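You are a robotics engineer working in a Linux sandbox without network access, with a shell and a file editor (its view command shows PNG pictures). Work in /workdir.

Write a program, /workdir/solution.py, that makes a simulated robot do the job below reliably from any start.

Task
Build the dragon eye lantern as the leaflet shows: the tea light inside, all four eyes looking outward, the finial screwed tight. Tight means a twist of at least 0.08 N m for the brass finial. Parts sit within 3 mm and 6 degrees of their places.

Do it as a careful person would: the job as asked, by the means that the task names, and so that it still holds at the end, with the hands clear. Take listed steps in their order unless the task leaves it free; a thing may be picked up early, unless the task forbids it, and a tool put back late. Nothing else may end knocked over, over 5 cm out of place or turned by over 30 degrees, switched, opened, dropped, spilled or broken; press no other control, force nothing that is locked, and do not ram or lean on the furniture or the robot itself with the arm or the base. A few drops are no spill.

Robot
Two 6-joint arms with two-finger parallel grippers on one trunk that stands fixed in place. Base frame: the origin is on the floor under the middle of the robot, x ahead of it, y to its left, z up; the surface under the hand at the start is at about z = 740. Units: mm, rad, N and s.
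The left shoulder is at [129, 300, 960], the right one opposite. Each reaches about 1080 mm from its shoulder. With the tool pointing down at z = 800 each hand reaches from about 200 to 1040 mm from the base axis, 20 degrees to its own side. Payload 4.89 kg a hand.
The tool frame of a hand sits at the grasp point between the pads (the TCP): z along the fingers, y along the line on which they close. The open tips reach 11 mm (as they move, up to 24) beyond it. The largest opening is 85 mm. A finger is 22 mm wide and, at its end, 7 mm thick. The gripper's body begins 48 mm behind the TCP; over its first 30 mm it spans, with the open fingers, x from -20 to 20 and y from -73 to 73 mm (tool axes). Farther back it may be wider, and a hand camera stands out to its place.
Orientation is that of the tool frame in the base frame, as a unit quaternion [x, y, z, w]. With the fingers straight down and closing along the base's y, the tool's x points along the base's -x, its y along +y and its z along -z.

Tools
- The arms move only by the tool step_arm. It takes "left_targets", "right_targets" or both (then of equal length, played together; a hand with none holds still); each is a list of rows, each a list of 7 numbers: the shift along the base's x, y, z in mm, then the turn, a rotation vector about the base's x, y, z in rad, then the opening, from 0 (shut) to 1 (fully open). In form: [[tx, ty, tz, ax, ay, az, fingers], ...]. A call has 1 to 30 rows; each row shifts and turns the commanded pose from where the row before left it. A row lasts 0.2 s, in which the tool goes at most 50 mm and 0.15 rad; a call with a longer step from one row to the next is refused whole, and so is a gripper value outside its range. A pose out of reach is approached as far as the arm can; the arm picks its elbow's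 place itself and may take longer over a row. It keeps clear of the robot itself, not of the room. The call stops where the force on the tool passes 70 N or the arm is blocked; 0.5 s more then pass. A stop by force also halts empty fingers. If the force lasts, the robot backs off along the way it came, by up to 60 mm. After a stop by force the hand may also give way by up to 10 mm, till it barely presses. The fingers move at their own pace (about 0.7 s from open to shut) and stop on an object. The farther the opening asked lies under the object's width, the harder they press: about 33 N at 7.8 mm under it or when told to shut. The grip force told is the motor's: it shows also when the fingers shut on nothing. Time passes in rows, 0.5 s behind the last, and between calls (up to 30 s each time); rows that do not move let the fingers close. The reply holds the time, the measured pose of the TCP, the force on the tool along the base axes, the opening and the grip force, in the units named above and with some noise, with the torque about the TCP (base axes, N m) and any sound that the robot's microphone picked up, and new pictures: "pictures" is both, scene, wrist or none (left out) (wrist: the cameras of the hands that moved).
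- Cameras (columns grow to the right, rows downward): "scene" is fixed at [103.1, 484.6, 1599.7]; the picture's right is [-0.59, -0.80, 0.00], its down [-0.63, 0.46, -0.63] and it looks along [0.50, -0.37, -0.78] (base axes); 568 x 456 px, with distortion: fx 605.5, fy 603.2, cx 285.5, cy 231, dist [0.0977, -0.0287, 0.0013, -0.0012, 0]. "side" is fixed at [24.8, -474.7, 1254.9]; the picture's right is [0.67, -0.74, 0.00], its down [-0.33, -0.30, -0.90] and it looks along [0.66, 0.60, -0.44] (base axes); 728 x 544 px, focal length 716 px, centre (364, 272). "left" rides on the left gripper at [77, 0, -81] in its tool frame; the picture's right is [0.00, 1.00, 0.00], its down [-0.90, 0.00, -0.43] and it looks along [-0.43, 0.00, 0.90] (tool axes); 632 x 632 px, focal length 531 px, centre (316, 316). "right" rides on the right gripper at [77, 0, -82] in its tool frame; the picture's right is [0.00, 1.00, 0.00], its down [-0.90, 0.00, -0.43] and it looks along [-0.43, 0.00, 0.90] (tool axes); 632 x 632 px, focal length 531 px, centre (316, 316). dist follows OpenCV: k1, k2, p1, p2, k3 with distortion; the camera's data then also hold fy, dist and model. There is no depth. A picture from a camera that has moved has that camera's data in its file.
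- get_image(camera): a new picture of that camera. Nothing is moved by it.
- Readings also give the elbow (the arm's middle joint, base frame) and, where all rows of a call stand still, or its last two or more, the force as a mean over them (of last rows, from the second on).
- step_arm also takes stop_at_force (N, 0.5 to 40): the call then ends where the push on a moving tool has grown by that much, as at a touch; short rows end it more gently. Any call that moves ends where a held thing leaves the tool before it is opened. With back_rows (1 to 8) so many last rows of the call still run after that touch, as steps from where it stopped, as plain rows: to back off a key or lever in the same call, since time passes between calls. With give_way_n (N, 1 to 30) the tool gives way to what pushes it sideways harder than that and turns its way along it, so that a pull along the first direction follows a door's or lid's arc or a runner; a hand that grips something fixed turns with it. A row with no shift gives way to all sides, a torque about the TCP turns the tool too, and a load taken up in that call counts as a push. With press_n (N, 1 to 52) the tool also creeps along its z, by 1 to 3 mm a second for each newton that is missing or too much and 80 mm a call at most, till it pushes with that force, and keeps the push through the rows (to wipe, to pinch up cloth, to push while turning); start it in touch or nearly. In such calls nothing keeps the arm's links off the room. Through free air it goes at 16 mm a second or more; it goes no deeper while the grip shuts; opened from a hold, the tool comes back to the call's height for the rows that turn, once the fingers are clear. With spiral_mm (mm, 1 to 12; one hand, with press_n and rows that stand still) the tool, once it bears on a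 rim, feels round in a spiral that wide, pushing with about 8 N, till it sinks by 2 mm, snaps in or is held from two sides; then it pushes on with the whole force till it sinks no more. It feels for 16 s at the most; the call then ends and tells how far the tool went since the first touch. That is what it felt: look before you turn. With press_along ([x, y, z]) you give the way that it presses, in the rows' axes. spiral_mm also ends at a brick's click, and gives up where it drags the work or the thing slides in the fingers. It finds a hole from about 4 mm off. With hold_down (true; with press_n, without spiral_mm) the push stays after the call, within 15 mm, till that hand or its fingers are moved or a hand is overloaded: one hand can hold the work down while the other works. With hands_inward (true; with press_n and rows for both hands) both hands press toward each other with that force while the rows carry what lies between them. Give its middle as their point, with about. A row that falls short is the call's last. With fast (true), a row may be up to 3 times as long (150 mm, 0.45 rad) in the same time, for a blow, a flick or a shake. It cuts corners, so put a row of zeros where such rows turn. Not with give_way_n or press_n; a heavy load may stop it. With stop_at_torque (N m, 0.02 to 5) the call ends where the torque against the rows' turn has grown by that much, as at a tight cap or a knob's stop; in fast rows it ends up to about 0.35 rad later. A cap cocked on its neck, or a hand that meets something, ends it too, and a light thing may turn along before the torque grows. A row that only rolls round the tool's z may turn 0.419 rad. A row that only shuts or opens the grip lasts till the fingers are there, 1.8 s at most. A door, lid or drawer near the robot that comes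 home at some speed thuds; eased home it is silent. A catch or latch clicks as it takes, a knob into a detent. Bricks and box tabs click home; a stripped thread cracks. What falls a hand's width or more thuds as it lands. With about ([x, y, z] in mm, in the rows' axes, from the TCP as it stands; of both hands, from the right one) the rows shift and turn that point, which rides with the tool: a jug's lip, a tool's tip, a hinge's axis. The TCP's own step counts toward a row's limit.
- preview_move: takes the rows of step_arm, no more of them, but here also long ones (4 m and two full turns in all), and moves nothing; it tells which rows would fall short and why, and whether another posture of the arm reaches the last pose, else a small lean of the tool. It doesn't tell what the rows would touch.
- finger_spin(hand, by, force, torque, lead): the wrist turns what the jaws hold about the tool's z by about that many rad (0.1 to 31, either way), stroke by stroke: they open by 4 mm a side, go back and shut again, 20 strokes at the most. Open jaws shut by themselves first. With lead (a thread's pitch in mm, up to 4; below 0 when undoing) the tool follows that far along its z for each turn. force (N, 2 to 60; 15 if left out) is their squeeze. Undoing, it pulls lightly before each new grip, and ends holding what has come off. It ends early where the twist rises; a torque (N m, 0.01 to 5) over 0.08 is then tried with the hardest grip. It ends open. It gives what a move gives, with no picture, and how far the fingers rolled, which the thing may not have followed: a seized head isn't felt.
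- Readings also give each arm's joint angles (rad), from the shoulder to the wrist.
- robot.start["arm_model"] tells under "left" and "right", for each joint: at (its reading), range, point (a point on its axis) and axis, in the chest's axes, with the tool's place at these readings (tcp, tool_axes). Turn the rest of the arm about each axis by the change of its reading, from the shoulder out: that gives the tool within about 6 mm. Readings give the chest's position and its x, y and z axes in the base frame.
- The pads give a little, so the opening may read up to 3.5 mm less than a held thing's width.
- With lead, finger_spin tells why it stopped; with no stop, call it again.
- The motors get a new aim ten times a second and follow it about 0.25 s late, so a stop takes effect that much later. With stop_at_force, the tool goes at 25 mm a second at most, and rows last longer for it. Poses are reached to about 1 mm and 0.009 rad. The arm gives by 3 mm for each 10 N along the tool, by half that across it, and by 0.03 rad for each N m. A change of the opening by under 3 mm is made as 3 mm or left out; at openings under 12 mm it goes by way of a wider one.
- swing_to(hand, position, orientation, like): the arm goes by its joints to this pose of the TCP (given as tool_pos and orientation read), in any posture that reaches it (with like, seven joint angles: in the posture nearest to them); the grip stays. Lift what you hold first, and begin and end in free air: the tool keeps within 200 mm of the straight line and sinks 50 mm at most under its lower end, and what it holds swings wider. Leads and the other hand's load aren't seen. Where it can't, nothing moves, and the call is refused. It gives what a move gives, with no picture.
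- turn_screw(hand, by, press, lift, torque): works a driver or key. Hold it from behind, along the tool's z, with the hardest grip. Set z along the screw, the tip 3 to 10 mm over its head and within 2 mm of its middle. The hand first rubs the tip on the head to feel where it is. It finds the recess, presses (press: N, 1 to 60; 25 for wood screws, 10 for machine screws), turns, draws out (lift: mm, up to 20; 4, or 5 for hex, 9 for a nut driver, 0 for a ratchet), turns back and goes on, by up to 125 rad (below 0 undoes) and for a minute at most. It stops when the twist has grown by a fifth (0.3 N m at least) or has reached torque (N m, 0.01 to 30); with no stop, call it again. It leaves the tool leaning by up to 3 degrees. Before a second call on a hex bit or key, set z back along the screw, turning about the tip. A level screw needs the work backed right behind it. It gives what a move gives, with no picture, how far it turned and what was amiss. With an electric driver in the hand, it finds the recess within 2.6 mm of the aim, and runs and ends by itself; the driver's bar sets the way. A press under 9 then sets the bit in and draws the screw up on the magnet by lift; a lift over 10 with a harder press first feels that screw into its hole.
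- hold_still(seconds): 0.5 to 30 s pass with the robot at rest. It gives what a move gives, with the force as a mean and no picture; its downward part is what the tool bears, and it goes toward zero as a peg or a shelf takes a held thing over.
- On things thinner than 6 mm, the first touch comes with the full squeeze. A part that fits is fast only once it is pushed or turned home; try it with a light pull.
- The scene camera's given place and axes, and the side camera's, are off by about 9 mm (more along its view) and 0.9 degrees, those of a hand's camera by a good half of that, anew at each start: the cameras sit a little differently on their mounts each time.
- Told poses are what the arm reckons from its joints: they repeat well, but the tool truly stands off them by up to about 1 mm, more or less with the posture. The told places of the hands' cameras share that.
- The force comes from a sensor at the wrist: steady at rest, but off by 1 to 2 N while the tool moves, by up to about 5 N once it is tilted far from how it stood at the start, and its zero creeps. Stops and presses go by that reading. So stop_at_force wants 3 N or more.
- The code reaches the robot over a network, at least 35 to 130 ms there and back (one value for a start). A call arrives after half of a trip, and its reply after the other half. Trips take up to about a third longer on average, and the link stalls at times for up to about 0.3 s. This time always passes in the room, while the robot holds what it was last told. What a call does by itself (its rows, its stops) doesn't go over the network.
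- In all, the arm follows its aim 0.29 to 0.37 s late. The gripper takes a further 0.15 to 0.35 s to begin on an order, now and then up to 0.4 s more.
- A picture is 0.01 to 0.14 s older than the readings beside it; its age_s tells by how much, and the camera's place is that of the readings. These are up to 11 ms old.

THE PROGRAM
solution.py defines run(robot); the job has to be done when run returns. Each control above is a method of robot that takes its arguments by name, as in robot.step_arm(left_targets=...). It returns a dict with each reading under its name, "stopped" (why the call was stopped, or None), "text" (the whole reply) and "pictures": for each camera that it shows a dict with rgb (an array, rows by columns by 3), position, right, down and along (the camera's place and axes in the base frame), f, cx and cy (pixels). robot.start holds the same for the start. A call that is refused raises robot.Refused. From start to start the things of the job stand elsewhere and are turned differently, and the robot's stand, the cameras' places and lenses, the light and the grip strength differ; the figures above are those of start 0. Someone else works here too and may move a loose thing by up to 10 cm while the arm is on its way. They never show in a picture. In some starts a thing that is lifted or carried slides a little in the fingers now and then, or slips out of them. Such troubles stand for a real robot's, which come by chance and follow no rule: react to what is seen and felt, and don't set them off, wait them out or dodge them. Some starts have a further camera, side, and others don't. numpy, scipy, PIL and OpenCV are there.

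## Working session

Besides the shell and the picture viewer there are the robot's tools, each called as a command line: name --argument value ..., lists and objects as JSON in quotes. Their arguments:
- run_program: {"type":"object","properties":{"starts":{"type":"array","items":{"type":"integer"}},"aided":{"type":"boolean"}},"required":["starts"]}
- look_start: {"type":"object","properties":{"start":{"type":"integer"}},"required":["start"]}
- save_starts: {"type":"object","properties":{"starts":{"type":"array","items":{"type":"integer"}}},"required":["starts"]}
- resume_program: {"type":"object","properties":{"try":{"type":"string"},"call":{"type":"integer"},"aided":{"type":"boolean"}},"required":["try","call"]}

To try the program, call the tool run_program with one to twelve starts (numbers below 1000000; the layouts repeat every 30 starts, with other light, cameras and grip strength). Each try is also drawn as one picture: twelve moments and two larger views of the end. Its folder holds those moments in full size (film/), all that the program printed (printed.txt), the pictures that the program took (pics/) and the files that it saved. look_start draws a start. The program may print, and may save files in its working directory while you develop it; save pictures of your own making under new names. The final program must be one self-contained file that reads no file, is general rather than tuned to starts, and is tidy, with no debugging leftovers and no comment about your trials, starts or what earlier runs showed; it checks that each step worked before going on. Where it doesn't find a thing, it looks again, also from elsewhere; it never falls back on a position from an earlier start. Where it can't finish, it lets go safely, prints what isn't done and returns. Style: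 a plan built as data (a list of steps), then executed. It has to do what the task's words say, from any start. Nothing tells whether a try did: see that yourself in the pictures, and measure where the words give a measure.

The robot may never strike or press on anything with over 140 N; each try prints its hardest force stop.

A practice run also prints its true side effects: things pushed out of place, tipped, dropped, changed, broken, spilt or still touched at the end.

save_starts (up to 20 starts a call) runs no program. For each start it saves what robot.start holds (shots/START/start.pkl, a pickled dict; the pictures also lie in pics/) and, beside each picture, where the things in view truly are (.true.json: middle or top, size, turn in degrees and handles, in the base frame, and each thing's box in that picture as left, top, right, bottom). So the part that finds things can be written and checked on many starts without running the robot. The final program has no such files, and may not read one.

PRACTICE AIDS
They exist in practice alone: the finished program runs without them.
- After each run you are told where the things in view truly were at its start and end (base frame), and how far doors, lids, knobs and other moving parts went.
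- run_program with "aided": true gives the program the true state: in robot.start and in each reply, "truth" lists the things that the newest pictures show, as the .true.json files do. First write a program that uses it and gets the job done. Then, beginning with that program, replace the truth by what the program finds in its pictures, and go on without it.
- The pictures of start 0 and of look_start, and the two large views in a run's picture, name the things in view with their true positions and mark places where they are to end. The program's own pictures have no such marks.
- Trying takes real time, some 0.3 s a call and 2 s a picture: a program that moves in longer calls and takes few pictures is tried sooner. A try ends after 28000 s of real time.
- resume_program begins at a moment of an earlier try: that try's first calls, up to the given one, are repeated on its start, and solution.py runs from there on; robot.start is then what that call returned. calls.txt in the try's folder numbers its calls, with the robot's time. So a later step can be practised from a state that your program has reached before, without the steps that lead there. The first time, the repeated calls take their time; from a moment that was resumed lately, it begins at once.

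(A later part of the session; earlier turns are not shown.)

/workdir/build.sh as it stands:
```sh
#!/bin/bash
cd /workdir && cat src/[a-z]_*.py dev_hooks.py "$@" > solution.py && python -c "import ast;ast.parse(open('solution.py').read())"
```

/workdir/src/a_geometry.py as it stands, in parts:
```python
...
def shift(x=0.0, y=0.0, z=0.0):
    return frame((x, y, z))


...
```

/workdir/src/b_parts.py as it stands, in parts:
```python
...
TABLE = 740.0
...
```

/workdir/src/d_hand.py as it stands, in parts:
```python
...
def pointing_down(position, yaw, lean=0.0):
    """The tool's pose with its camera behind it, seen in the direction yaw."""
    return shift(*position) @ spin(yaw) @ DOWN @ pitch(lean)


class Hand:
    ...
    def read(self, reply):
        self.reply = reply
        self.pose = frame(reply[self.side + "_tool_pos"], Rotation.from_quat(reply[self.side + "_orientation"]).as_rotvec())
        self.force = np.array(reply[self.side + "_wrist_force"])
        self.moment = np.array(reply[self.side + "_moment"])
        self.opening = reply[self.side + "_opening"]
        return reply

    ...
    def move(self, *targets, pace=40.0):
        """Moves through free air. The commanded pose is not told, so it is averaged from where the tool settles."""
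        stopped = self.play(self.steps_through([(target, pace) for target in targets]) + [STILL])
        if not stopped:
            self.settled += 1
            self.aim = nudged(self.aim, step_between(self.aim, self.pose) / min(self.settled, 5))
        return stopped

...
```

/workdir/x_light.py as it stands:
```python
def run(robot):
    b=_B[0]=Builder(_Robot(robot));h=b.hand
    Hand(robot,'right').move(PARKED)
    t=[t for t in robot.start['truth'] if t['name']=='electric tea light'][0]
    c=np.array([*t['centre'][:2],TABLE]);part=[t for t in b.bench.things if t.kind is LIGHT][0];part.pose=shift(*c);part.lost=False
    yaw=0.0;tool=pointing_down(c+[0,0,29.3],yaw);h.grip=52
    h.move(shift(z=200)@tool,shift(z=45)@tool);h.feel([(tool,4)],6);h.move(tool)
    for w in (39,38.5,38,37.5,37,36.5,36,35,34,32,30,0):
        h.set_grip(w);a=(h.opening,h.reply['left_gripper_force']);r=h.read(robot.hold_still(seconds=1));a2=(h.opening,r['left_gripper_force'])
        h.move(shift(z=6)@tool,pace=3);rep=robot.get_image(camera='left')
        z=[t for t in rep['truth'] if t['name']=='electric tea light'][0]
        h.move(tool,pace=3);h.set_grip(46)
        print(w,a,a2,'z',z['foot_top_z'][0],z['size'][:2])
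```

run_program --starts '[1,0,13]' --aided true

```text
start 1: the program ran to its end; ended at 104 s after 76 calls; force stops 0; side effects: none; picture: runs/012_start1/film.png
truly, at the start (base frame, mm): lantern base middle [580.0, 144.0, 754.0], turned -27.0 degrees; electric tea light middle [509.0, -61.0, 761.0], turned 27.0 degrees; grooved post middle [586.0, -13.0, 802.0], turned -85.0 degrees; eye pane middle [514.0, 324.0, 793.0], turned -87.0 degrees; grooved post middle [633.0, -9.0, 802.0], turned -85.0 degrees; eye pane middle [563.0, 326.0, 793.0], turned -87.0 degrees; grooved post middle [681.0, -5.0, 802.0], turned -85.0 degrees; eye pane middle [613.0, 329.0, 793.0], turned -87.0 degrees; grooved post middle [729.0, 0.0, 802.0], turned -85.0 degrees; eye pane middle [663.0, 331.0, 793.0], turned -87.0 degrees; lantern roof middle [603.0, -173.0, 772.0], turned -95.0 degrees; brass finial middle [719.0, 139.0, 755.0], turned -41.0 degrees; pane holder middle [594.0, 328.0, 753.0], turned -87.0 degrees; post holder middle [657.0, -7.0, 753.0], turned -85.0 degrees; nylon bush middle [578.0, -356.0, 761.0], turned -90.0 degrees
truly, at the end (base frame, mm): lantern base middle [580.0, 144.0, 754.0], turned -27.0 degrees; electric tea light middle [503.0, -143.0, 761.0], turned 24.0 degrees; grooved post middle [586.0, -13.0, 802.0], turned -85.0 degrees; eye pane middle [514.0, 324.0, 793.0], turned -87.0 degrees; grooved post middle [633.0, -9.0, 802.0], turned -85.0 degrees; eye pane middle [563.0, 326.0, 793.0], turned -87.0 degrees; grooved post middle [681.0, -5.0, 802.0], turned -85.0 degrees; eye pane middle [613.0, 329.0, 793.0], turned -87.0 degrees; grooved post middle [729.0, 0.0, 802.0], turned -85.0 degrees;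 eye pane middle [663.0, 331.0, 793.0], turned -87.0 degrees; lantern roof middle [603.0, -173.0, 772.0], turned -95.0 degrees; brass finial middle [719.0, 139.0, 755.0], turned -41.0 degrees; post holder middle [657.0, -7.0, 753.0], turned -85.0 degrees; nylon bush middle [578.0, -356.0, 761.0], turned -90.0 degrees; spacer pillar middle [630.0, -365.0, 776.0], turned -90.0 degrees; nylon bush middle [578.0, -402.0, 761.0], turned -90.0 degrees
39 (39.2, 0.0) (39.2, 0.1) z 740.0 [38.0, 38.0]
38.5 (38.5, 0.0) (38.5, 0.1) z 740.0 [38.0, 38.0]
38 (38.5, 0.1) (38.5, 0.1) z 740.0 [38.0, 38.0]
37.5 (37.1, 0.0) (37.1, 0.1) z 740.0 [38.0, 38.0]
37 (37.1, 0.0) (37.1, 0.1) z 740.0 [38.0, 38.0]
36.5 (36.4, 0.1) (36.4, 0.1) z 740.0 [38.0, 38.0]
36 (36.4, 0.0) (36.4, 0.0) z 740.0 [38.0, 38.0]
35 (35.3, 0.0) (35.3, 0.1) z 740.0 [38.0, 38.0]
34 (34.6, 0.0) (34.6, 0.2) z 740.0 [38.0, 38.0]
32 (32.4, 0.2) (32.4, 0.0) z 740.0 [38.0, 38.0]
30 (30.2, 0.1) (30.2, 0.1) z 740.0 [38.0, 38.0]
0 (0.0, 31.0) (0.0, 31.7) z 740.0 [38.0, 38.0]

start 0: the program ran to its end; ended at 104 s after 76 calls; force stops 0; side effects: none; picture: runs/012_start0/film.png
truly, at the start (base frame, mm): lantern base middle [653.0, 230.0, 754.0], turned -180.0 degrees; electric tea light middle [467.0, -157.0, 761.0], turned -5.0 degrees; grooved post middle [457.0, 61.0, 802.0], turned -85.0 degrees; eye pane middle [529.0, 386.0, 793.0], turned -87.0 degrees; grooved post middle [505.0, 65.0, 802.0], turned -85.0 degrees; eye pane middle [579.0, 388.0, 793.0], turned -87.0 degrees; grooved post middle [553.0, 70.0, 802.0], turned -85.0 degrees; eye pane middle [629.0, 390.0, 793.0], turned -87.0 degrees; grooved post middle [600.0, 74.0, 802.0], turned -85.0 degrees; eye pane middle [679.0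, 393.0, 793.0], turned -87.0 degrees; lantern roof middle [607.0, -147.0, 772.0], turned 51.0 degrees; brass finial middle [511.0, 210.0, 755.0], turned 28.0 degrees; post holder middle [529.0, 67.0, 753.0], turned -85.0 degrees; pane holder middle [610.0, 389.0, 753.0], turned -87.0 degrees; leaflet middle [858.0, 178.0, 873.0], turned -86.0 degrees; spacer pillar middle [580.0, -315.0, 776.0], turned -90.0 degrees
truly, at the end (base frame, mm): lantern base middle [653.0, 230.0, 754.0], turned -180.0 degrees; electric tea light middle [466.0, -158.0, 761.0], turned -6.0 degrees; grooved post middle [457.0, 61.0, 802.0], turned -85.0 degrees; eye pane middle [529.0, 386.0, 793.0], turned -87.0 degrees; grooved post middle [505.0, 65.0, 802.0], turned -85.0 degrees; eye pane middle [579.0, 388.0, 793.0], turned -87.0 degrees; grooved post middle [553.0, 70.0, 802.0], turned -85.0 degrees; eye pane middle [629.0, 390.0, 793.0], turned -87.0 degrees; grooved post middle [600.0, 74.0, 802.0], turned -85.0 degrees; eye pane middle [679.0, 393.0, 793.0], turned -87.0 degrees; lantern roof middle [607.0, -147.0, 772.0], turned 51.0 degrees; brass finial middle [511.0, 210.0, 755.0], turned 28.0 degrees; nylon bush middle [528.0, -306.0, 761.0], turned -90.0 degrees; spacer pillar middle [580.0, -315.0, 776.0], turned -90.0 degrees; nylon bush middle [528.0, -352.0, 761.0], turned -90.0 degrees; post holder middle [529.0, 67.0, 753.0], turned -85.0 degrees
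39 (39.2, 0.1) (39.2, 0.0) z 740.0 [38.0, 38.0]
38.5 (38.5, 0.0) (38.5, 0.0) z 740.0 [38.0, 38.0]
38 (38.5, 0.0) (38.5, 0.1) z 740.0 [38.0, 38.0]
37.5 (37.4, 0.8) (37.4, 1.1) z 746.0 [38.0, 38.0]
37 (37.4, 0.2) (37.4, 0.5) z 746.0 [38.0, 38.0]
36.5 (37.4, 2.8) (37.4, 1.8) z 746.0 [38.0, 38.0]
36 (37.4, 2.7) (37.4, 3.2) z 745.0 [38.0, 38.0]
35 (37.4, 5.8) (37.4, 5.3) z 745.0 [38.0, 38.0]
34 (37.1, 8.8) (37.1, 7.8) z 746.0 [38.0, 38.0]
32 (37.1, 15.5) (37.1, 15.3) z 745.0 [38.0, 38.0]
30 (37.1, 20.6) (37.1, 20.2) z 746.0 [38.0, 38.0]
0 (37.1, 32.5) (37.1, 32.6) z 746.0 [38.0, 38.0]

start 13: the program ran to its end; ended at 108 s after 76 calls; force stops 0; side effects: none; picture: runs/012_start13/film.png
truly, at the start (base frame, mm): lantern base middle [596.0, 119.0, 754.0], turned -84.0 degrees; electric tea light middle [572.0, -167.0, 761.0], turned 74.0 degrees; grooved post middle [581.0, -28.0, 802.0], turned -94.0 degrees; eye pane middle [557.0, 354.0, 793.0], turned -101.0 degrees; grooved post middle [629.0, -32.0, 802.0], turned -94.0 degrees; eye pane middle [607.0, 344.0, 793.0], turned -101.0 degrees; grooved post middle [677.0, -35.0, 802.0], turned -94.0 degrees; eye pane middle [656.0, 335.0, 793.0], turned -101.0 degrees; grooved post middle [725.0, -39.0, 802.0], turned -94.0 degrees; eye pane middle [705.0, 325.0, 793.0], turned -101.0 degrees; lantern roof middle [810.0, -167.0, 772.0], turned -1.0 degrees; brass finial middle [712.0, 197.0, 755.0], turned 105.0 degrees; pane holder middle [637.0, 338.0, 753.0], turned -101.0 degrees; post holder middle [653.0, -34.0, 753.0], turned -94.0 degrees; leaflet middle [879.0, 194.0, 873.0], turned -94.0 degrees; nylon bush middle [578.0, -356.0, 761.0], turned -90.0 degrees
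truly, at the end (base frame, mm): lantern base middle [596.0, 119.0, 754.0], turned -84.0 degrees; electric tea light middle [572.0, -167.0, 761.0], turned 74.0 degrees; grooved post middle [581.0, -28.0, 802.0], turned -94.0 degrees; eye pane middle [557.0, 354.0, 793.0], turned -101.0 degrees; grooved post middle [629.0, -32.0, 802.0], turned -94.0 degrees; eye pane middle [607.0, 344.0, 793.0], turned -101.0 degrees; grooved post middle [677.0, -35.0, 802.0], turned -94.0 degrees; eye pane middle [656.0, 335.0, 793.0], turned -101.0 degrees; grooved post middle [725.0, -39.0, 802.0], turned -94.0 degrees; eye pane middle [705.0, 325.0, 793.0], turned -101.0 degrees; lantern roof middle [810.0, -167.0, 772.0], turned -1.0 degrees; brass finial middle [712.0, 197.0, 755.0], turned 105.0 degrees; post holder middle [653.0, -34.0, 753.0], turned -94.0 degrees; nylon bush middle [578.0, -356.0, 761.0], turned -90.0 degrees; spacer pillar middle [630.0, -365.0, 776.0], turned -90.0 degrees; nylon bush middle [578.0, -402.0, 761.0], turned -90.0 degrees
39 (39.2, 0.2) (39.2, 0.1) z 740.0 [38.0, 38.0]
38.5 (38.4, 0.0) (38.4, 0.0) z 740.0 [38.0, 38.0]
38 (38.4, 0.0) (38.4, 0.0) z 740.0 [38.0, 38.0]
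37.5 (37.6, 0.6) (37.6, 0.7) z 746.0 [38.0, 38.0]
37 (37.6, 1.8) (37.6, 1.8) z 746.0 [38.0, 38.0]
36.5 (37.6, 2.4) (37.6, 2.0) z 746.0 [38.0, 38.0]
36 (37.6, 2.1) (37.6, 1.9) z 746.0 [38.0, 38.0]
35 (37.6, 4.7) (37.6, 4.3) z 746.0 [38.0, 38.0]
34 (37.6, 7.5) (37.6, 7.1) z 746.0 [38.0, 38.0]
32 (37.6, 13.0) (37.6, 12.2) z 746.0 [38.0, 38.0]
30 (37.2, 19.9) (37.2, 20.0) z 746.0 [38.0, 38.0]
0 (37.2, 25.3) (37.2, 26.3) z 745.0 [38.0, 38.0]
```

```bash
cd /workdir && python - <<'E'
s=open('x_light.py').read()
s=s.replace("h.move(shift(z=200)@tool,shift(z=45)@tool);","""h.move(shift(z=200)@tool,shift(z=110)@tool)
    for k in range(2):
        t=[t for t in robot.get_image(camera='left')['truth'] if t['name']=='electric tea light'][0];tool=pointing_down([*t['centre'][:2],TABLE+29.3],yaw);h.move(shift(z=110-65*k)@tool)
    """).replace("(39,38.5,38,37.5,37,36.5,36,35,34,32,30,0)","(37,36,35,34,33,32,30,0)")
open('x_light.py','w').write(s)
E
./build.sh x_light.py
```

```text
(no output)
```

run_program --starts '[1,31]' --aided true

```text
start 1: the program ran to its end; ended at 77 s after 56 calls; force stops 0; side effects: lantern light broken; picture: runs/013_start1/film.png
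truly, at the start (base frame, mm): lantern base middle [580.0, 144.0, 754.0], turned -27.0 degrees; electric tea light middle [509.0, -61.0, 761.0], turned 27.0 degrees; grooved post middle [586.0, -13.0, 802.0], turned -85.0 degrees; eye pane middle [514.0, 324.0, 793.0], turned -87.0 degrees; grooved post middle [633.0, -9.0, 802.0], turned -85.0 degrees; eye pane middle [563.0, 326.0, 793.0], turned -87.0 degrees; grooved post middle [681.0, -5.0, 802.0], turned -85.0 degrees; eye pane middle [613.0, 329.0, 793.0], turned -87.0 degrees; grooved post middle [729.0, 0.0, 802.0], turned -85.0 degrees; eye pane middle [663.0, 331.0, 793.0], turned -87.0 degrees; lantern roof middle [603.0, -173.0, 772.0], turned -95.0 degrees; brass finial middle [719.0, 139.0, 755.0], turned -41.0 degrees; pane holder middle [594.0, 328.0, 753.0], turned -87.0 degrees; post holder middle [657.0, -7.0, 753.0], turned -85.0 degrees; nylon bush middle [578.0, -356.0, 761.0], turned -90.0 degrees
truly, at the end (base frame, mm): lantern base middle [580.0, 144.0, 754.0], turned -27.0 degrees; electric tea light middle [509.0, -61.0, 761.0], turned 27.0 degrees; grooved post middle [586.0, -13.0, 802.0], turned -85.0 degrees; eye pane middle [514.0, 324.0, 793.0], turned -87.0 degrees; grooved post middle [633.0, -9.0, 802.0], turned -85.0 degrees; eye pane middle [563.0, 326.0, 793.0], turned -87.0 degrees; grooved post middle [681.0, -5.0, 802.0], turned -85.0 degrees; eye pane middle [613.0, 329.0, 793.0], turned -87.0 degrees; grooved post middle [729.0, 0.0, 802.0], turned -85.0 degrees; eye pane middle [663.0, 331.0, 793.0], turned -87.0 degrees; lantern roof middle [603.0, -173.0, 772.0], turned -95.0 degrees; brass finial middle [719.0, 139.0, 755.0], turned -41.0 degrees; post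 holder middle [657.0, -7.0, 753.0], turned -85.0 degrees; nylon bush middle [578.0, -356.0, 761.0], turned -90.0 degrees; spacer pillar middle [630.0, -365.0, 776.0], turned -90.0 degrees; nylon bush middle [578.0, -402.0, 761.0], turned -90.0 degrees
37 (37.1, 0.0) (37.1, 0.1) z 740.0 [38.0, 38.0]
36 (37.1, 3.2) (37.1, 3.0) z 746.0 [38.0, 38.0]
35 (37.1, 6.2) (37.1, 5.9) z 746.0 [38.0, 38.0]
34 (37.1, 10.3) (37.1, 10.4) z 746.0 [38.0, 38.0]
33 (36.7, 14.7) (36.7, 14.6) z 746.0 [38.0, 38.0]
32 (36.7, 18.1) (36.7, 18.0) z 746.0 [38.0, 38.0]
30 (36.7, 22.9) (36.7, 22.5) z 746.0 [38.0, 38.0]
0 (32.4, 38.7) (32.0, 38.6) z 745.0 [38.0, 38.0]

start 31: the program ran to its end; ended at 71 s after 56 calls; force stops 0; side effects: none; picture: runs/013_start31/film.png
truly, at the start (base frame, mm): lantern base middle [580.0, 144.0, 754.0], turned -27.0 degrees; electric tea light middle [509.0, -61.0, 761.0], turned 27.0 degrees; grooved post middle [586.0, -13.0, 802.0], turned -85.0 degrees; eye pane middle [514.0, 324.0, 793.0], turned -87.0 degrees; grooved post middle [633.0, -9.0, 802.0], turned -85.0 degrees; eye pane middle [563.0, 326.0, 793.0], turned -87.0 degrees; grooved post middle [681.0, -5.0, 802.0], turned -85.0 degrees; eye pane middle [613.0, 329.0, 793.0], turned -87.0 degrees; grooved post middle [729.0, 0.0, 802.0], turned -85.0 degrees; eye pane middle [663.0, 331.0, 793.0], turned -87.0 degrees; lantern roof middle [603.0, -173.0, 772.0], turned -95.0 degrees; brass finial middle [719.0, 139.0, 755.0], turned -41.0 degrees; post holder middle [657.0, -7.0, 753.0], turned -85.0 degrees; pane holder middle [594.0, 328.0, 753.0], turned -87.0 degrees
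truly, at the end (base frame, mm): lantern base middle [580.0, 144.0, 754.0], turned -27.0 degrees; electric tea light middle [508.0, -61.0, 761.0], turned 27.0 degrees; grooved post middle [586.0, -13.0, 802.0], turned -85.0 degrees; eye pane middle [514.0, 324.0, 793.0], turned -87.0 degrees; grooved post middle [633.0, -9.0, 802.0], turned -85.0 degrees; eye pane middle [563.0, 326.0, 793.0], turned -87.0 degrees; grooved post middle [681.0, -5.0, 802.0], turned -85.0 degrees; eye pane middle [613.0, 329.0, 793.0], turned -87.0 degrees; grooved post middle [729.0, 0.0, 802.0], turned -85.0 degrees; eye pane middle [663.0, 331.0, 793.0], turned -87.0 degrees; lantern roof middle [603.0, -173.0, 772.0], turned -95.0 degrees; brass finial middle [719.0, 139.0, 755.0], turned -41.0 degrees; post holder middle [657.0, -7.0, 753.0], turned -85.0 degrees; nylon bush middle [578.0, -356.0, 761.0], turned -90.0 degrees; spacer pillar middle [630.0, -365.0, 776.0], turned -90.0 degrees; nylon bush middle [578.0, -402.0, 761.0], turned -90.0 degrees
37 (37.2, 0.2) (37.2, 0.0) z 740.0 [38.0, 38.0]
36 (37.2, 2.7) (37.2, 2.7) z 745.0 [38.0, 38.0]
35 (37.2, 7.3) (37.2, 6.8) z 745.0 [38.0, 38.0]
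34 (37.2, 12.0) (37.2, 12.2) z 746.0 [38.0, 38.0]
33 (36.8, 16.3) (36.8, 16.2) z 745.0 [38.0, 38.0]
32 (36.8, 21.8) (36.8, 22.1) z 746.0 [38.0, 38.0]
30 (36.8, 26.7) (36.8, 26.7) z 745.0 [38.0, 38.0]
0 (35.6, 40.0) (35.6, 39.7) z 745.0 [38.0, 38.0]
```

```bash
cd /workdir && ls && wc -l src/*.py && cat build.sh && cat src/a_geometry.py src/b_parts.py
```

```text
build.sh
colours.pkl
dev_hooks.py
devfit.py
devlib.py
explore1.py
explore2.py
explore3.py
explore4.py
explore5.py
explore6.py
m_base.py
m_hand.py
m_post.py
m_rest.py
m_roof.py
mont.py
off.py
pics
runs
shots
solution.py
src
start0
summ.py
summ2.py
t_search.py
tmp.py
tomont.py
v
x_light.py
x_screw.py
zoom.py
  221 src/a_geometry.py
  177 src/b_parts.py
  241 src/c_vision.py
  110 src/d_hand.py
  112 src/e_bench.py
  386 src/f_job.py
 1247 total
#!/bin/bash
cd /workdir && cat src/[a-z]_*.py dev_hooks.py "$@" > solution.py && python -c "import ast;ast.parse(open('solution.py').read())"
import functools
import itertools
from dataclasses import dataclass

import cv2
import numpy as np
from scipy.spatial import ConvexHull, KDTree
from scipy.spatial.transform import Rotation

# ---------------------------------------------------------------- frames

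X, Y, Z = np.eye(3)
QUARTER = np.pi / 2
DOWN = np.diag([-1.0, 1.0, -1.0, 1.0])


def frame(position=(0, 0, 0), turn=(0, 0, 0)):
    """A 4x4 pose from a position and a rotation vector."""
    pose = np.eye(4)
    pose[:3, :3] = cv2.Rodrigues(np.array(turn, float))[0]
    pose[:3, 3] = position
    return pose


def shift(x=0.0, y=0.0, z=0.0):
    return frame((x, y, z))


def spin(angle):
    return frame(turn=(0, 0, angle))


def tilt(angle):
    return frame(turn=(angle, 0, 0))


def pitch(angle):
    return frame(turn=(0, angle, 0))


def inverse(pose):
    out = np.eye(4)
    out[:3, :3] = pose[:3, :3].T
    out[:3, 3] = -pose[:3, :3].T @ pose[:3, 3]
    return out


def apply(pose, points):
    return np.asarray(points, float) @ pose[:3, :3].T + pose[:3, 3]


def turn_of(pose):
    return Rotation.from_matrix(pose[:3, :3]).as_rotvec()


def yaw_of(pose):
    return np.arctan2(pose[1, 0], pose[0, 0])


def lean_of(pose):
    return np.arccos(np.clip(pose[2, 2], -1, 1))


def wrap(angle, period=2 * np.pi):
    return (angle + period / 2) % period - period / 2


def at_height(pose, z):
    return shift(z=z - pose[2, 3]) @ pose


def step_between(start, end):
    """The shift and the turn, in the base's axes, that lead from one pose to another."""
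    return np.r_[end[:3, 3] - start[:3, 3], turn_of(end @ inverse(start))]


def nudged(pose, step):
    return frame(pose[:3, 3] + step[:3], turn_of(frame(turn=step[3:]) @ pose))


def turned_at(pose, point, turn):
    """The pose turned, in the base's axes, about one of its own points."""
    centre = apply(pose, point)
    return shift(*centre) @ turn @ shift(*-centre) @ pose


def unit(vectors):
    return vectors / np.maximum(np.linalg.norm(vectors, axis=-1, keepdims=True), 1e-9)


# ---------------------------------------------------------------- shapes

BARE, DARK, BROWN, WOOD, GREEN, GOLD, WHITE = range(7)


def grid(x, y, z):
    """All points with these coordinates; of three ranges, the corners of a box."""
    return np.array(list(itertools.product(x, y, z)), float)


def square(half, z, half_y=None):
    half_y = half if half_y is None else half_y
    return np.array([[half, half_y, z], [-half, half_y, z], [-half, -half_y, z], [half, -half_y, z]], float)


def circle(radius, z, count=24):
    a = np.arange(count) * 2 * np.pi / count
    return np.stack([radius * np.cos(a), radius * np.sin(a), np.full(count, float(z))], 1)


def loop(points):
    """The edges round a polygon."""
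    return np.stack([points, np.roll(points, -1, 0)], 1)


def rim(radius, z, count=24):
    """The edges of a polygon whose sides stray evenly from a circle."""
    return loop(circle(radius * (1 + (np.pi / count) ** 2 / 3), z, count))


def painted(colour, *solids):
    return [(colour, np.asarray(points, float)) for points in solids]


def four_ways(points):
    return [apply(spin(k * QUARTER), points) for k in range(4)]


def bounding_planes(points):
    """The planes of a convex body and of the box round it, each as an outward normal and an offset."""
    box = np.c_[np.r_[np.eye(3), -np.eye(3)], np.r_[-points.max(0), points.min(0)]]
    return np.unique(np.r_[ConvexHull(points).equations, box].round(4), axis=0)


class Shape:
    """What a thing fills and looks like: convex solids, each with its colour, edges, and cones that show an outline."""

    def __init__(self, solids, edges=(), cones=()):
        self.solids, self.cones = solids, cones
        self.edges = np.concatenate([np.zeros((0, 2, 3))] + [np.reshape(e, (-1, 2, 3)) for e in edges])
        self.colours = np.array([colour for colour, _ in solids])
        planes = [bounding_planes(points) for _, points in solids]
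        self.planes, self.firsts = np.concatenate(planes), np.cumsum([0] + [len(p) for p in planes[:-1]])
        self.points = np.concatenate([points for _, points in solids])
        self.low, self.high = self.points.min(0), self.points.max(0)
        self.middle = (self.low + self.high) / 2
        self.radius = np.linalg.norm(self.points - self.middle, axis=1).max()

    def cloud(self):
        """Points scattered evenly through a box a little larger than the coloured solids."""
        points = np.concatenate([points for colour, points in self.solids if colour != BARE])
        scatter = (np.arange(240)[:, None] * [0.819173, 0.671044, 0.549700] + 0.5) % 1 - 0.5
        return (points.min(0) + points.max(0)) / 2 + scatter * (np.ptp(points, axis=0) + 8 + self.radius / 4)

    def wire(self):
        """Points a few millimetres apart along the edges of the solids."""
        ends = np.concatenate([loop(points[face]) for _, points in self.solids for face in ConvexHull(points).simplices])
        wire = np.concatenate([np.linspace(a, b, int(np.linalg.norm(b - a) / 5) + 2) for a, b in ends])
        return wire[np.unique((wire / 2).round(), axis=0, return_index=True)[1]]

    def heights(self, points):
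        return points @ self.planes[:, :3].T + self.planes[:, 3]

    def distance(self, points, most):
        """A lower bound of the points' least distance from the solids, told up to most."""
        near = points[((points > self.low - most) & (points < self.high + most)).all(1)]
        return np.maximum.reduceat(self.heights(near), self.firsts, axis=1).min(initial=most)

    def cast(self, eye, points, margin=0.0):
        """For the lines from the eye to the points, at which share of its length each one enters each solid."""
        rate = (points - eye) @ self.planes[:, :3].T
        rate[np.abs(rate) < 1e-9] = 1e-9
        crossing = (margin - self.heights(eye)) / rate
        enter = np.maximum.reduceat(np.where(rate < 0, crossing, 0), self.firsts, axis=1).clip(0)
        leave = np.minimum.reduceat(np.where(rate > 0, crossing, 1), self.firsts, axis=1).clip(None, 1)
        return np.where(enter < leave, enter, np.inf)

    def hides(self, points, eye, margin):
        """Which points are hidden from the eye by the solids, grown by margin."""
        rays = eye - points
        along = np.clip(((self.middle - points) * rays).sum(1) / (rays ** 2).sum(1), 0, 1)
        hidden = np.linalg.norm(points + along[:, None] * rays - self.middle, axis=1) < self.radius + 3
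        hidden[hidden] = self.cast(eye, points[hidden], margin).min(1) < 1
        return hidden

    def swatches(self, eye, count):
        """Points on the shape and beside it, the colours that an eye sees there, and their weights."""
        points = self.cloud[:count]
        shares = self.cast(eye, 2 * points - eye)
        colours = np.where(shares.min(1) < 1, self.colours[shares.argmin(1)], BARE)
        on = colours != BARE
        points = eye + (points - eye) * np.where(on, 2 * shares.min(1), 1)[:, None]
        return points, colours, 1 / np.where(on, on.sum(), count - on.sum())

    def edges_from(self, eye):
        """The edges and the outlines of the cones, as seen from a point in the shape's frame."""
        found = [self.edges]
        for r0, z0, r1, z1 in self.cones:
            cosine = (r0 + (r1 - r0) * (eye[2] - z0) / (z1 - z0)) / max(np.hypot(*eye[:2]), 1e-6)
            if abs(cosine) < 1:
                for a in np.arctan2(eye[1], eye[0]) + np.arccos(cosine) * np.array([1, -1]):
                    c, s = np.cos(a), np.sin(a)
                    found.append([[[r0 * c, r0 * s, z0], [r1 * c, r1 * s, z1]]])
        return np.concatenate(found)


def joined(placed):
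    """One shape made of several, each with its pose; only cones that stand on the z axis keep their outline."""
    return Shape([(colour, apply(pose, points)) for shape, pose in placed for colour, points in shape.solids],
                 [apply(pose, shape.edges) for shape, pose in placed],
                 [(r0, z0 + pose[2, 3], r1, z1 + pose[2, 3]) for shape, pose in placed for r0, z0, r1, z1 in shape.cones])


def gap(shape, pose, other, other_pose, most):
    """The room between two shapes, told up to most; below zero where they overlap."""
    between = inverse(other_pose) @ pose
    if np.linalg.norm(apply(between, shape.middle) - other.middle) > shape.radius + other.radius + most:
        return most
    return min(other.distance(apply(between, shape.wire), most), shape.distance(apply(inverse(between), other.wire), most))


# ---------------------------------------------------------------- the kit (mm; z = 0 is a part's foot)

TABLE = 740.0
FULL_OPENING = 85.0
PITCH = 42.0
FLOOR = 12.0
SILL = 28.0
BOARD = 12.0
SLOT_DEPTH = 14.0
POST_LENGTH = 100.0
PANE_HEIGHT = 82.8
SKIRT = 8.0
NECK = 53.6
STUD = 65.0

ROUND = [spin(k * np.pi / 12) for k in range(24)]
SQUARE = ROUND[::6]
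POST_SLOTS = [shift(y=48 * (k - 1.5), z=BOARD) for k in range(4)]
PANE_SLOTS = [shift(y=50 * (k - 1.5), z=BOARD) for k in range(4)]


def base_shape():
    corner = np.array([PITCH, PITCH, 0])
    edges = four_ways(loop(square(11.85, SILL) + corner)) + four_ways(loop(square(9.45, SILL) + corner))
    for y in (PITCH - 7.9, PITCH + 7.9):
        edges += four_ways([[-29, y, SILL - 0.3], [29, y, SILL - 0.3]])
    edges += [rim(23.1, 16)] + four_ways([[-58, 60.8, 9], [58, 60.8, 9]])
    plate = grid((-60.8, 60.8), (-60.8, 60.8), (0, 9))
    sockets = four_ways(grid((-11.85, 11.85), (-11.85, 11.85), (0, SILL)) + corner)
    sills = four_ways(grid((-PITCH, PITCH), (PITCH - 7.9, PITCH + 7.9), (0, SILL - 0.3)))
    return Shape(painted(DARK, plate, *sockets) + painted(BROWN, *sills), edges)


def light_shape():
    body, flame = np.r_[circle(19, 0), circle(19, 22)], np.r_[circle(3, 22, 8), circle(4.4, 31, 8), [[0, 0, 43]]]
    return Shape(painted(WHITE, body) + painted(GOLD, flame), [rim(19, 22), rim(19, 0)], [(19, 0, 19, 22)])


def post_shape():
    """A square core with a bar at each corner, chamfered at both ends."""
    bar = [square(half, z) + [5.12, 5.12, 0] for half, z in ((2, 0), (2.85, 1.7), (2.85, 98.3), (2, POST_LENGTH))]
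    edges = [[[x, y, 1.7], [x, y, 98.3]] for x, y in ((7.97, 7.97), (7.97, 2.27), (2.27, 7.97))]
    edges += [[level[0], level[k]] for level in bar for k in (1, 3)]
    edges += [[[4, -2.2, z], [4, 2.2, z]] for z in (0, POST_LENGTH)]
    return Shape(painted(BROWN, *four_ways(np.concatenate(bar)), grid((-4, 4), (-4, 4), (0, POST_LENGTH))), four_ways(edges))


def pane_shape():
    """A plate with tapered ends; its eye looks along -y."""
    levels = [square(35.85, 0, 1.0), square(37.3, 3, 1.96), square(37.3, PANE_HEIGHT - 3, 1.96), square(35.85, PANE_HEIGHT, 1.0)]
    edges = [np.stack(pair, 1) for pair in zip(levels, levels[1:])]
    edges += [loop(levels[0]), loop(levels[1])[1::2], loop(levels[2])[1::2], loop(levels[3])]
    oval = circle(1, 0, 16)[:, [0, 2, 1]]
    eye = np.concatenate([oval * [w, 0, h] + [0, y, PANE_HEIGHT / 2] for w, h, y in ((28, 17.5, -2), (26, 15, -6.5))])
    return Shape(painted(GREEN, np.concatenate(levels)) + painted(GOLD, eye), edges)


def roof_shape():
    eave, crown = square(57.1, 10.8), square(12.3, 35.5)
    solids = (painted(DARK, np.r_[square(56, 0), square(57.1, SKIRT), eave, crown])
              + painted(BROWN, np.r_[circle(11.9, 35), circle(11.9, NECK)])
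              + painted(GOLD, np.r_[circle(3, NECK, 8), circle(3, STUD, 8)]))
    return Shape(solids, [loop(eave), np.stack([eave, crown], 1), rim(11.9, NECK)], [(11.9, 35.5, 11.9, NECK), (3, 54, 3, 64)])


def finial_shape():
    solids = painted(GOLD, np.r_[circle(13.4, 4.8), circle(13.4, 12.5), circle(2.85, 24)], np.r_[circle(8.7, 0), circle(8.7, 4.8)],
                     np.r_[circle(2.85, 24, 8), circle(0.9, 30.8, 8)])
    cones = [(13.5, 4.8, 13.5, 13), (13.1, 13, 2.85, 24), (2.85, 24, 0.9, 30.8)]
    return Shape(solids, [rim(13.5, 4.8), rim(13.4, 13)], cones)


def holder_shape(half_width, half_length, blocks):
    """A board with blocks on it, each given by its middle and its half sides."""
    tops = [square(a, BOARD + SLOT_DEPTH, b) + [x, y, 0] for x, y, a, b in blocks] + [square(half_width, 10.5, half_length)]
    return Shape(painted(WOOD, *(np.r_[top, top * [1, 1, 0]] for top in tops)), [loop(top) for top in tops])


def leaflet_shape():
    """A sheet on a stand, known by its lowest drawings; it faces -y and its lower edge is the x axis."""
    slope = tilt(1.05)
    sheet = apply(slope, grid((-212, 212), (0, 297), (0,)))
    drawings = [(DARK, (107, 199), (17, 109)), (DARK, (18, 84), (76, 98)), (GREEN, (22, 80), (45, 72)), (BROWN, (20, 84), (26, 42)),
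                (DARK, (-172, -130), (72, 92)), (GREEN, (-175, -130), (35, 64))]
    lines = [[[x, 7, 0], [x, 272, 0]] for x in (-202, -101, 0, 102)] + [[[-212, y, 0], [212, y, 0]] for y in (-2, 139)]
    lines = np.r_[lines, loop(square(46, 0) + [153, 63, 0])] + [0, 0, 0.5]
    return Shape([(colour, apply(slope, grid(x, y, (0, 0.5)))) for colour, x, y in drawings]
                 + painted(BARE, np.r_[sheet, sheet * [1, 1, 0]]), [apply(slope, lines)])


def tip_reach(opening):
    """How far the finger tips stand beyond the TCP."""
    return 24.5 - 13.5 * (opening / FULL_OPENING) ** 3


@functools.lru_cache(None)
def hand_shape(opening, fingers_only=False):
    tip, inner = tip_reach(opening), opening / 2
    finger = [grid((-11, 11), (inner, inner + 7), (tip - 38, tip)),
              grid((-7.5, 7.5), (inner + 6, inner + 13.5), (tip - 38, tip - 4.5)),
              np.r_[grid((-20, 20), (inner + 1, inner + 34), (tip - 41,)), grid((-20, 20), (10, 65 + opening / 7.5), (-68, -95))]]
    fingers = finger + [solid * [1, -1, 1] for solid in finger]
    body = [grid((-20, 20), (-25, 25), (-48, -80)), np.r_[circle(41, -76, 12), circle(41, -230, 12)],
            grid((-56, 100), (-17, 17), (-120, -80))]
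    return Shape(painted(DARK, *(fingers if fingers_only else fingers + body)))


@dataclass
class Grip:
    """The tool's pose in a part's frame, and whether the part can be fitted when held so."""
    tool: np.ndarray
    width: float
    cost: float
    fits: bool


def grips(height, depth, width, leans, yaws=(0,), cost=0.0, fits=True):
    """Grips round a point on a part's axis, with the tips up to depth beyond it."""
    return [Grip(shift(z=height) @ spin(yaw) @ DOWN @ pitch(lean) @ shift(z=depth * (1 - abs(np.sin(lean))) - tip_reach(width)),
                 width, cost + 8 * abs(lean), fits)
            for lean in sorted({sign * lean for lean in leans for sign in (1, -1)}) for yaw in yaws]


@dataclass(eq=False)
class Kind:
    """likes: the turns that leave it looking the same; tilts: the ways it can lie; slots: where it carries parts."""
    name: str
    shape: Shape
    likes: list
    grips: list = ()
    tilts: tuple = (0.0,)
    carries: "Kind" = None
    slots: list = ()

    def rests(self, tilts):
        """The distinct poses in which it lies on the table with these tilts, with its middle over the origin."""
        poses = []
        for angle, turn in itertools.product(tilts, ROUND):
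            pose = turn @ tilt(angle)
            pose = shift(*-apply(pose, self.shape.middle)[:2], TABLE - apply(pose, self.shape.points)[:, 2].min()) @ pose
            if not any(np.allclose((pose @ like)[:3, :3], known[:3, :3], atol=1e-3) for like in self.likes for known in poses):
                poses.append(pose)
        return poses


LEANS = (0.3, 0.55, 0.78, 0.96)
BASE = Kind("base", base_shape(), SQUARE)
LIGHT = Kind("tea light", light_shape(), ROUND, grips(11, 5, 38, (0,)) + grips(16, 4, 38, (0,), cost=3)
             + grips(11, 5, 38, LEANS, fits=False), (0, QUARTER, 2.3))
POST = Kind("post", post_shape(), SQUARE + [shift(z=POST_LENGTH) @ DOWN @ like for like in SQUARE],
            grips(78, 14, 16, (0, *LEANS)) + grips(50, 14, 16, (QUARTER,), fits=False), (0, QUARTER))
PANE = Kind("pane", pane_shape(), [np.eye(4), shift(z=PANE_HEIGHT) @ DOWN],
            grips(72, 8, 4, (0, 0.3), (0, np.pi)) + grips(66, 14, 74.6, LEANS[1:], (QUARTER, -QUARTER), cost=4)
            + grips(PANE_HEIGHT / 2, 14, 74.6, (QUARTER,), (QUARTER, -QUARTER), fits=False), (QUARTER, -QUARTER))
ROOF = Kind("roof", roof_shape(), SQUARE, grips(44.5, 7.5, 24, (0,)) + grips(44.5, 7.5, 24, (0,), (0.52, 1.05), cost=2)
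            + grips(45, 7.5, 24, LEANS[:2], (0, 0.52, 1.05), fits=False))
FINIAL = Kind("finial", finial_shape(), ROUND, grips(9, 7, 27, (0,)) + grips(9, 7, 27, LEANS, fits=False), (0, QUARTER, 2.2))
POST_HOLDER = Kind("post holder", holder_shape(23, 95, [(0, slot[1, 3], 12.05, 12.05) for slot in POST_SLOTS]),
                   SQUARE[::2], carries=POST, slots=POST_SLOTS)
PANE_HOLDER = Kind("pane holder", holder_shape(46.1, 100, [(x, slot[1, 3] + y, 7.7, 2.15) for slot in PANE_SLOTS
                                                           for x in (-28.1, 28.1) for y in (-5.25, 5.25)]),
                   SQUARE[:1], carries=PANE, slots=PANE_SLOTS)
LEAFLET = Kind("leaflet", leaflet_shape(), SQUARE[:1])


class Thing:
    """One thing on the table; a part in a holder or in the base has that as its host, and a seat in the host's frame."""

    def __init__(self, kind, pose, host=None, seat=None):
        self.kind, self.shape, self.pose, self.host, self.seat = kind, kind.shape, pose, host, seat
        self.lost = False

    @property
    def middle(self):
        return apply(self.pose, self.shape.middle)
```

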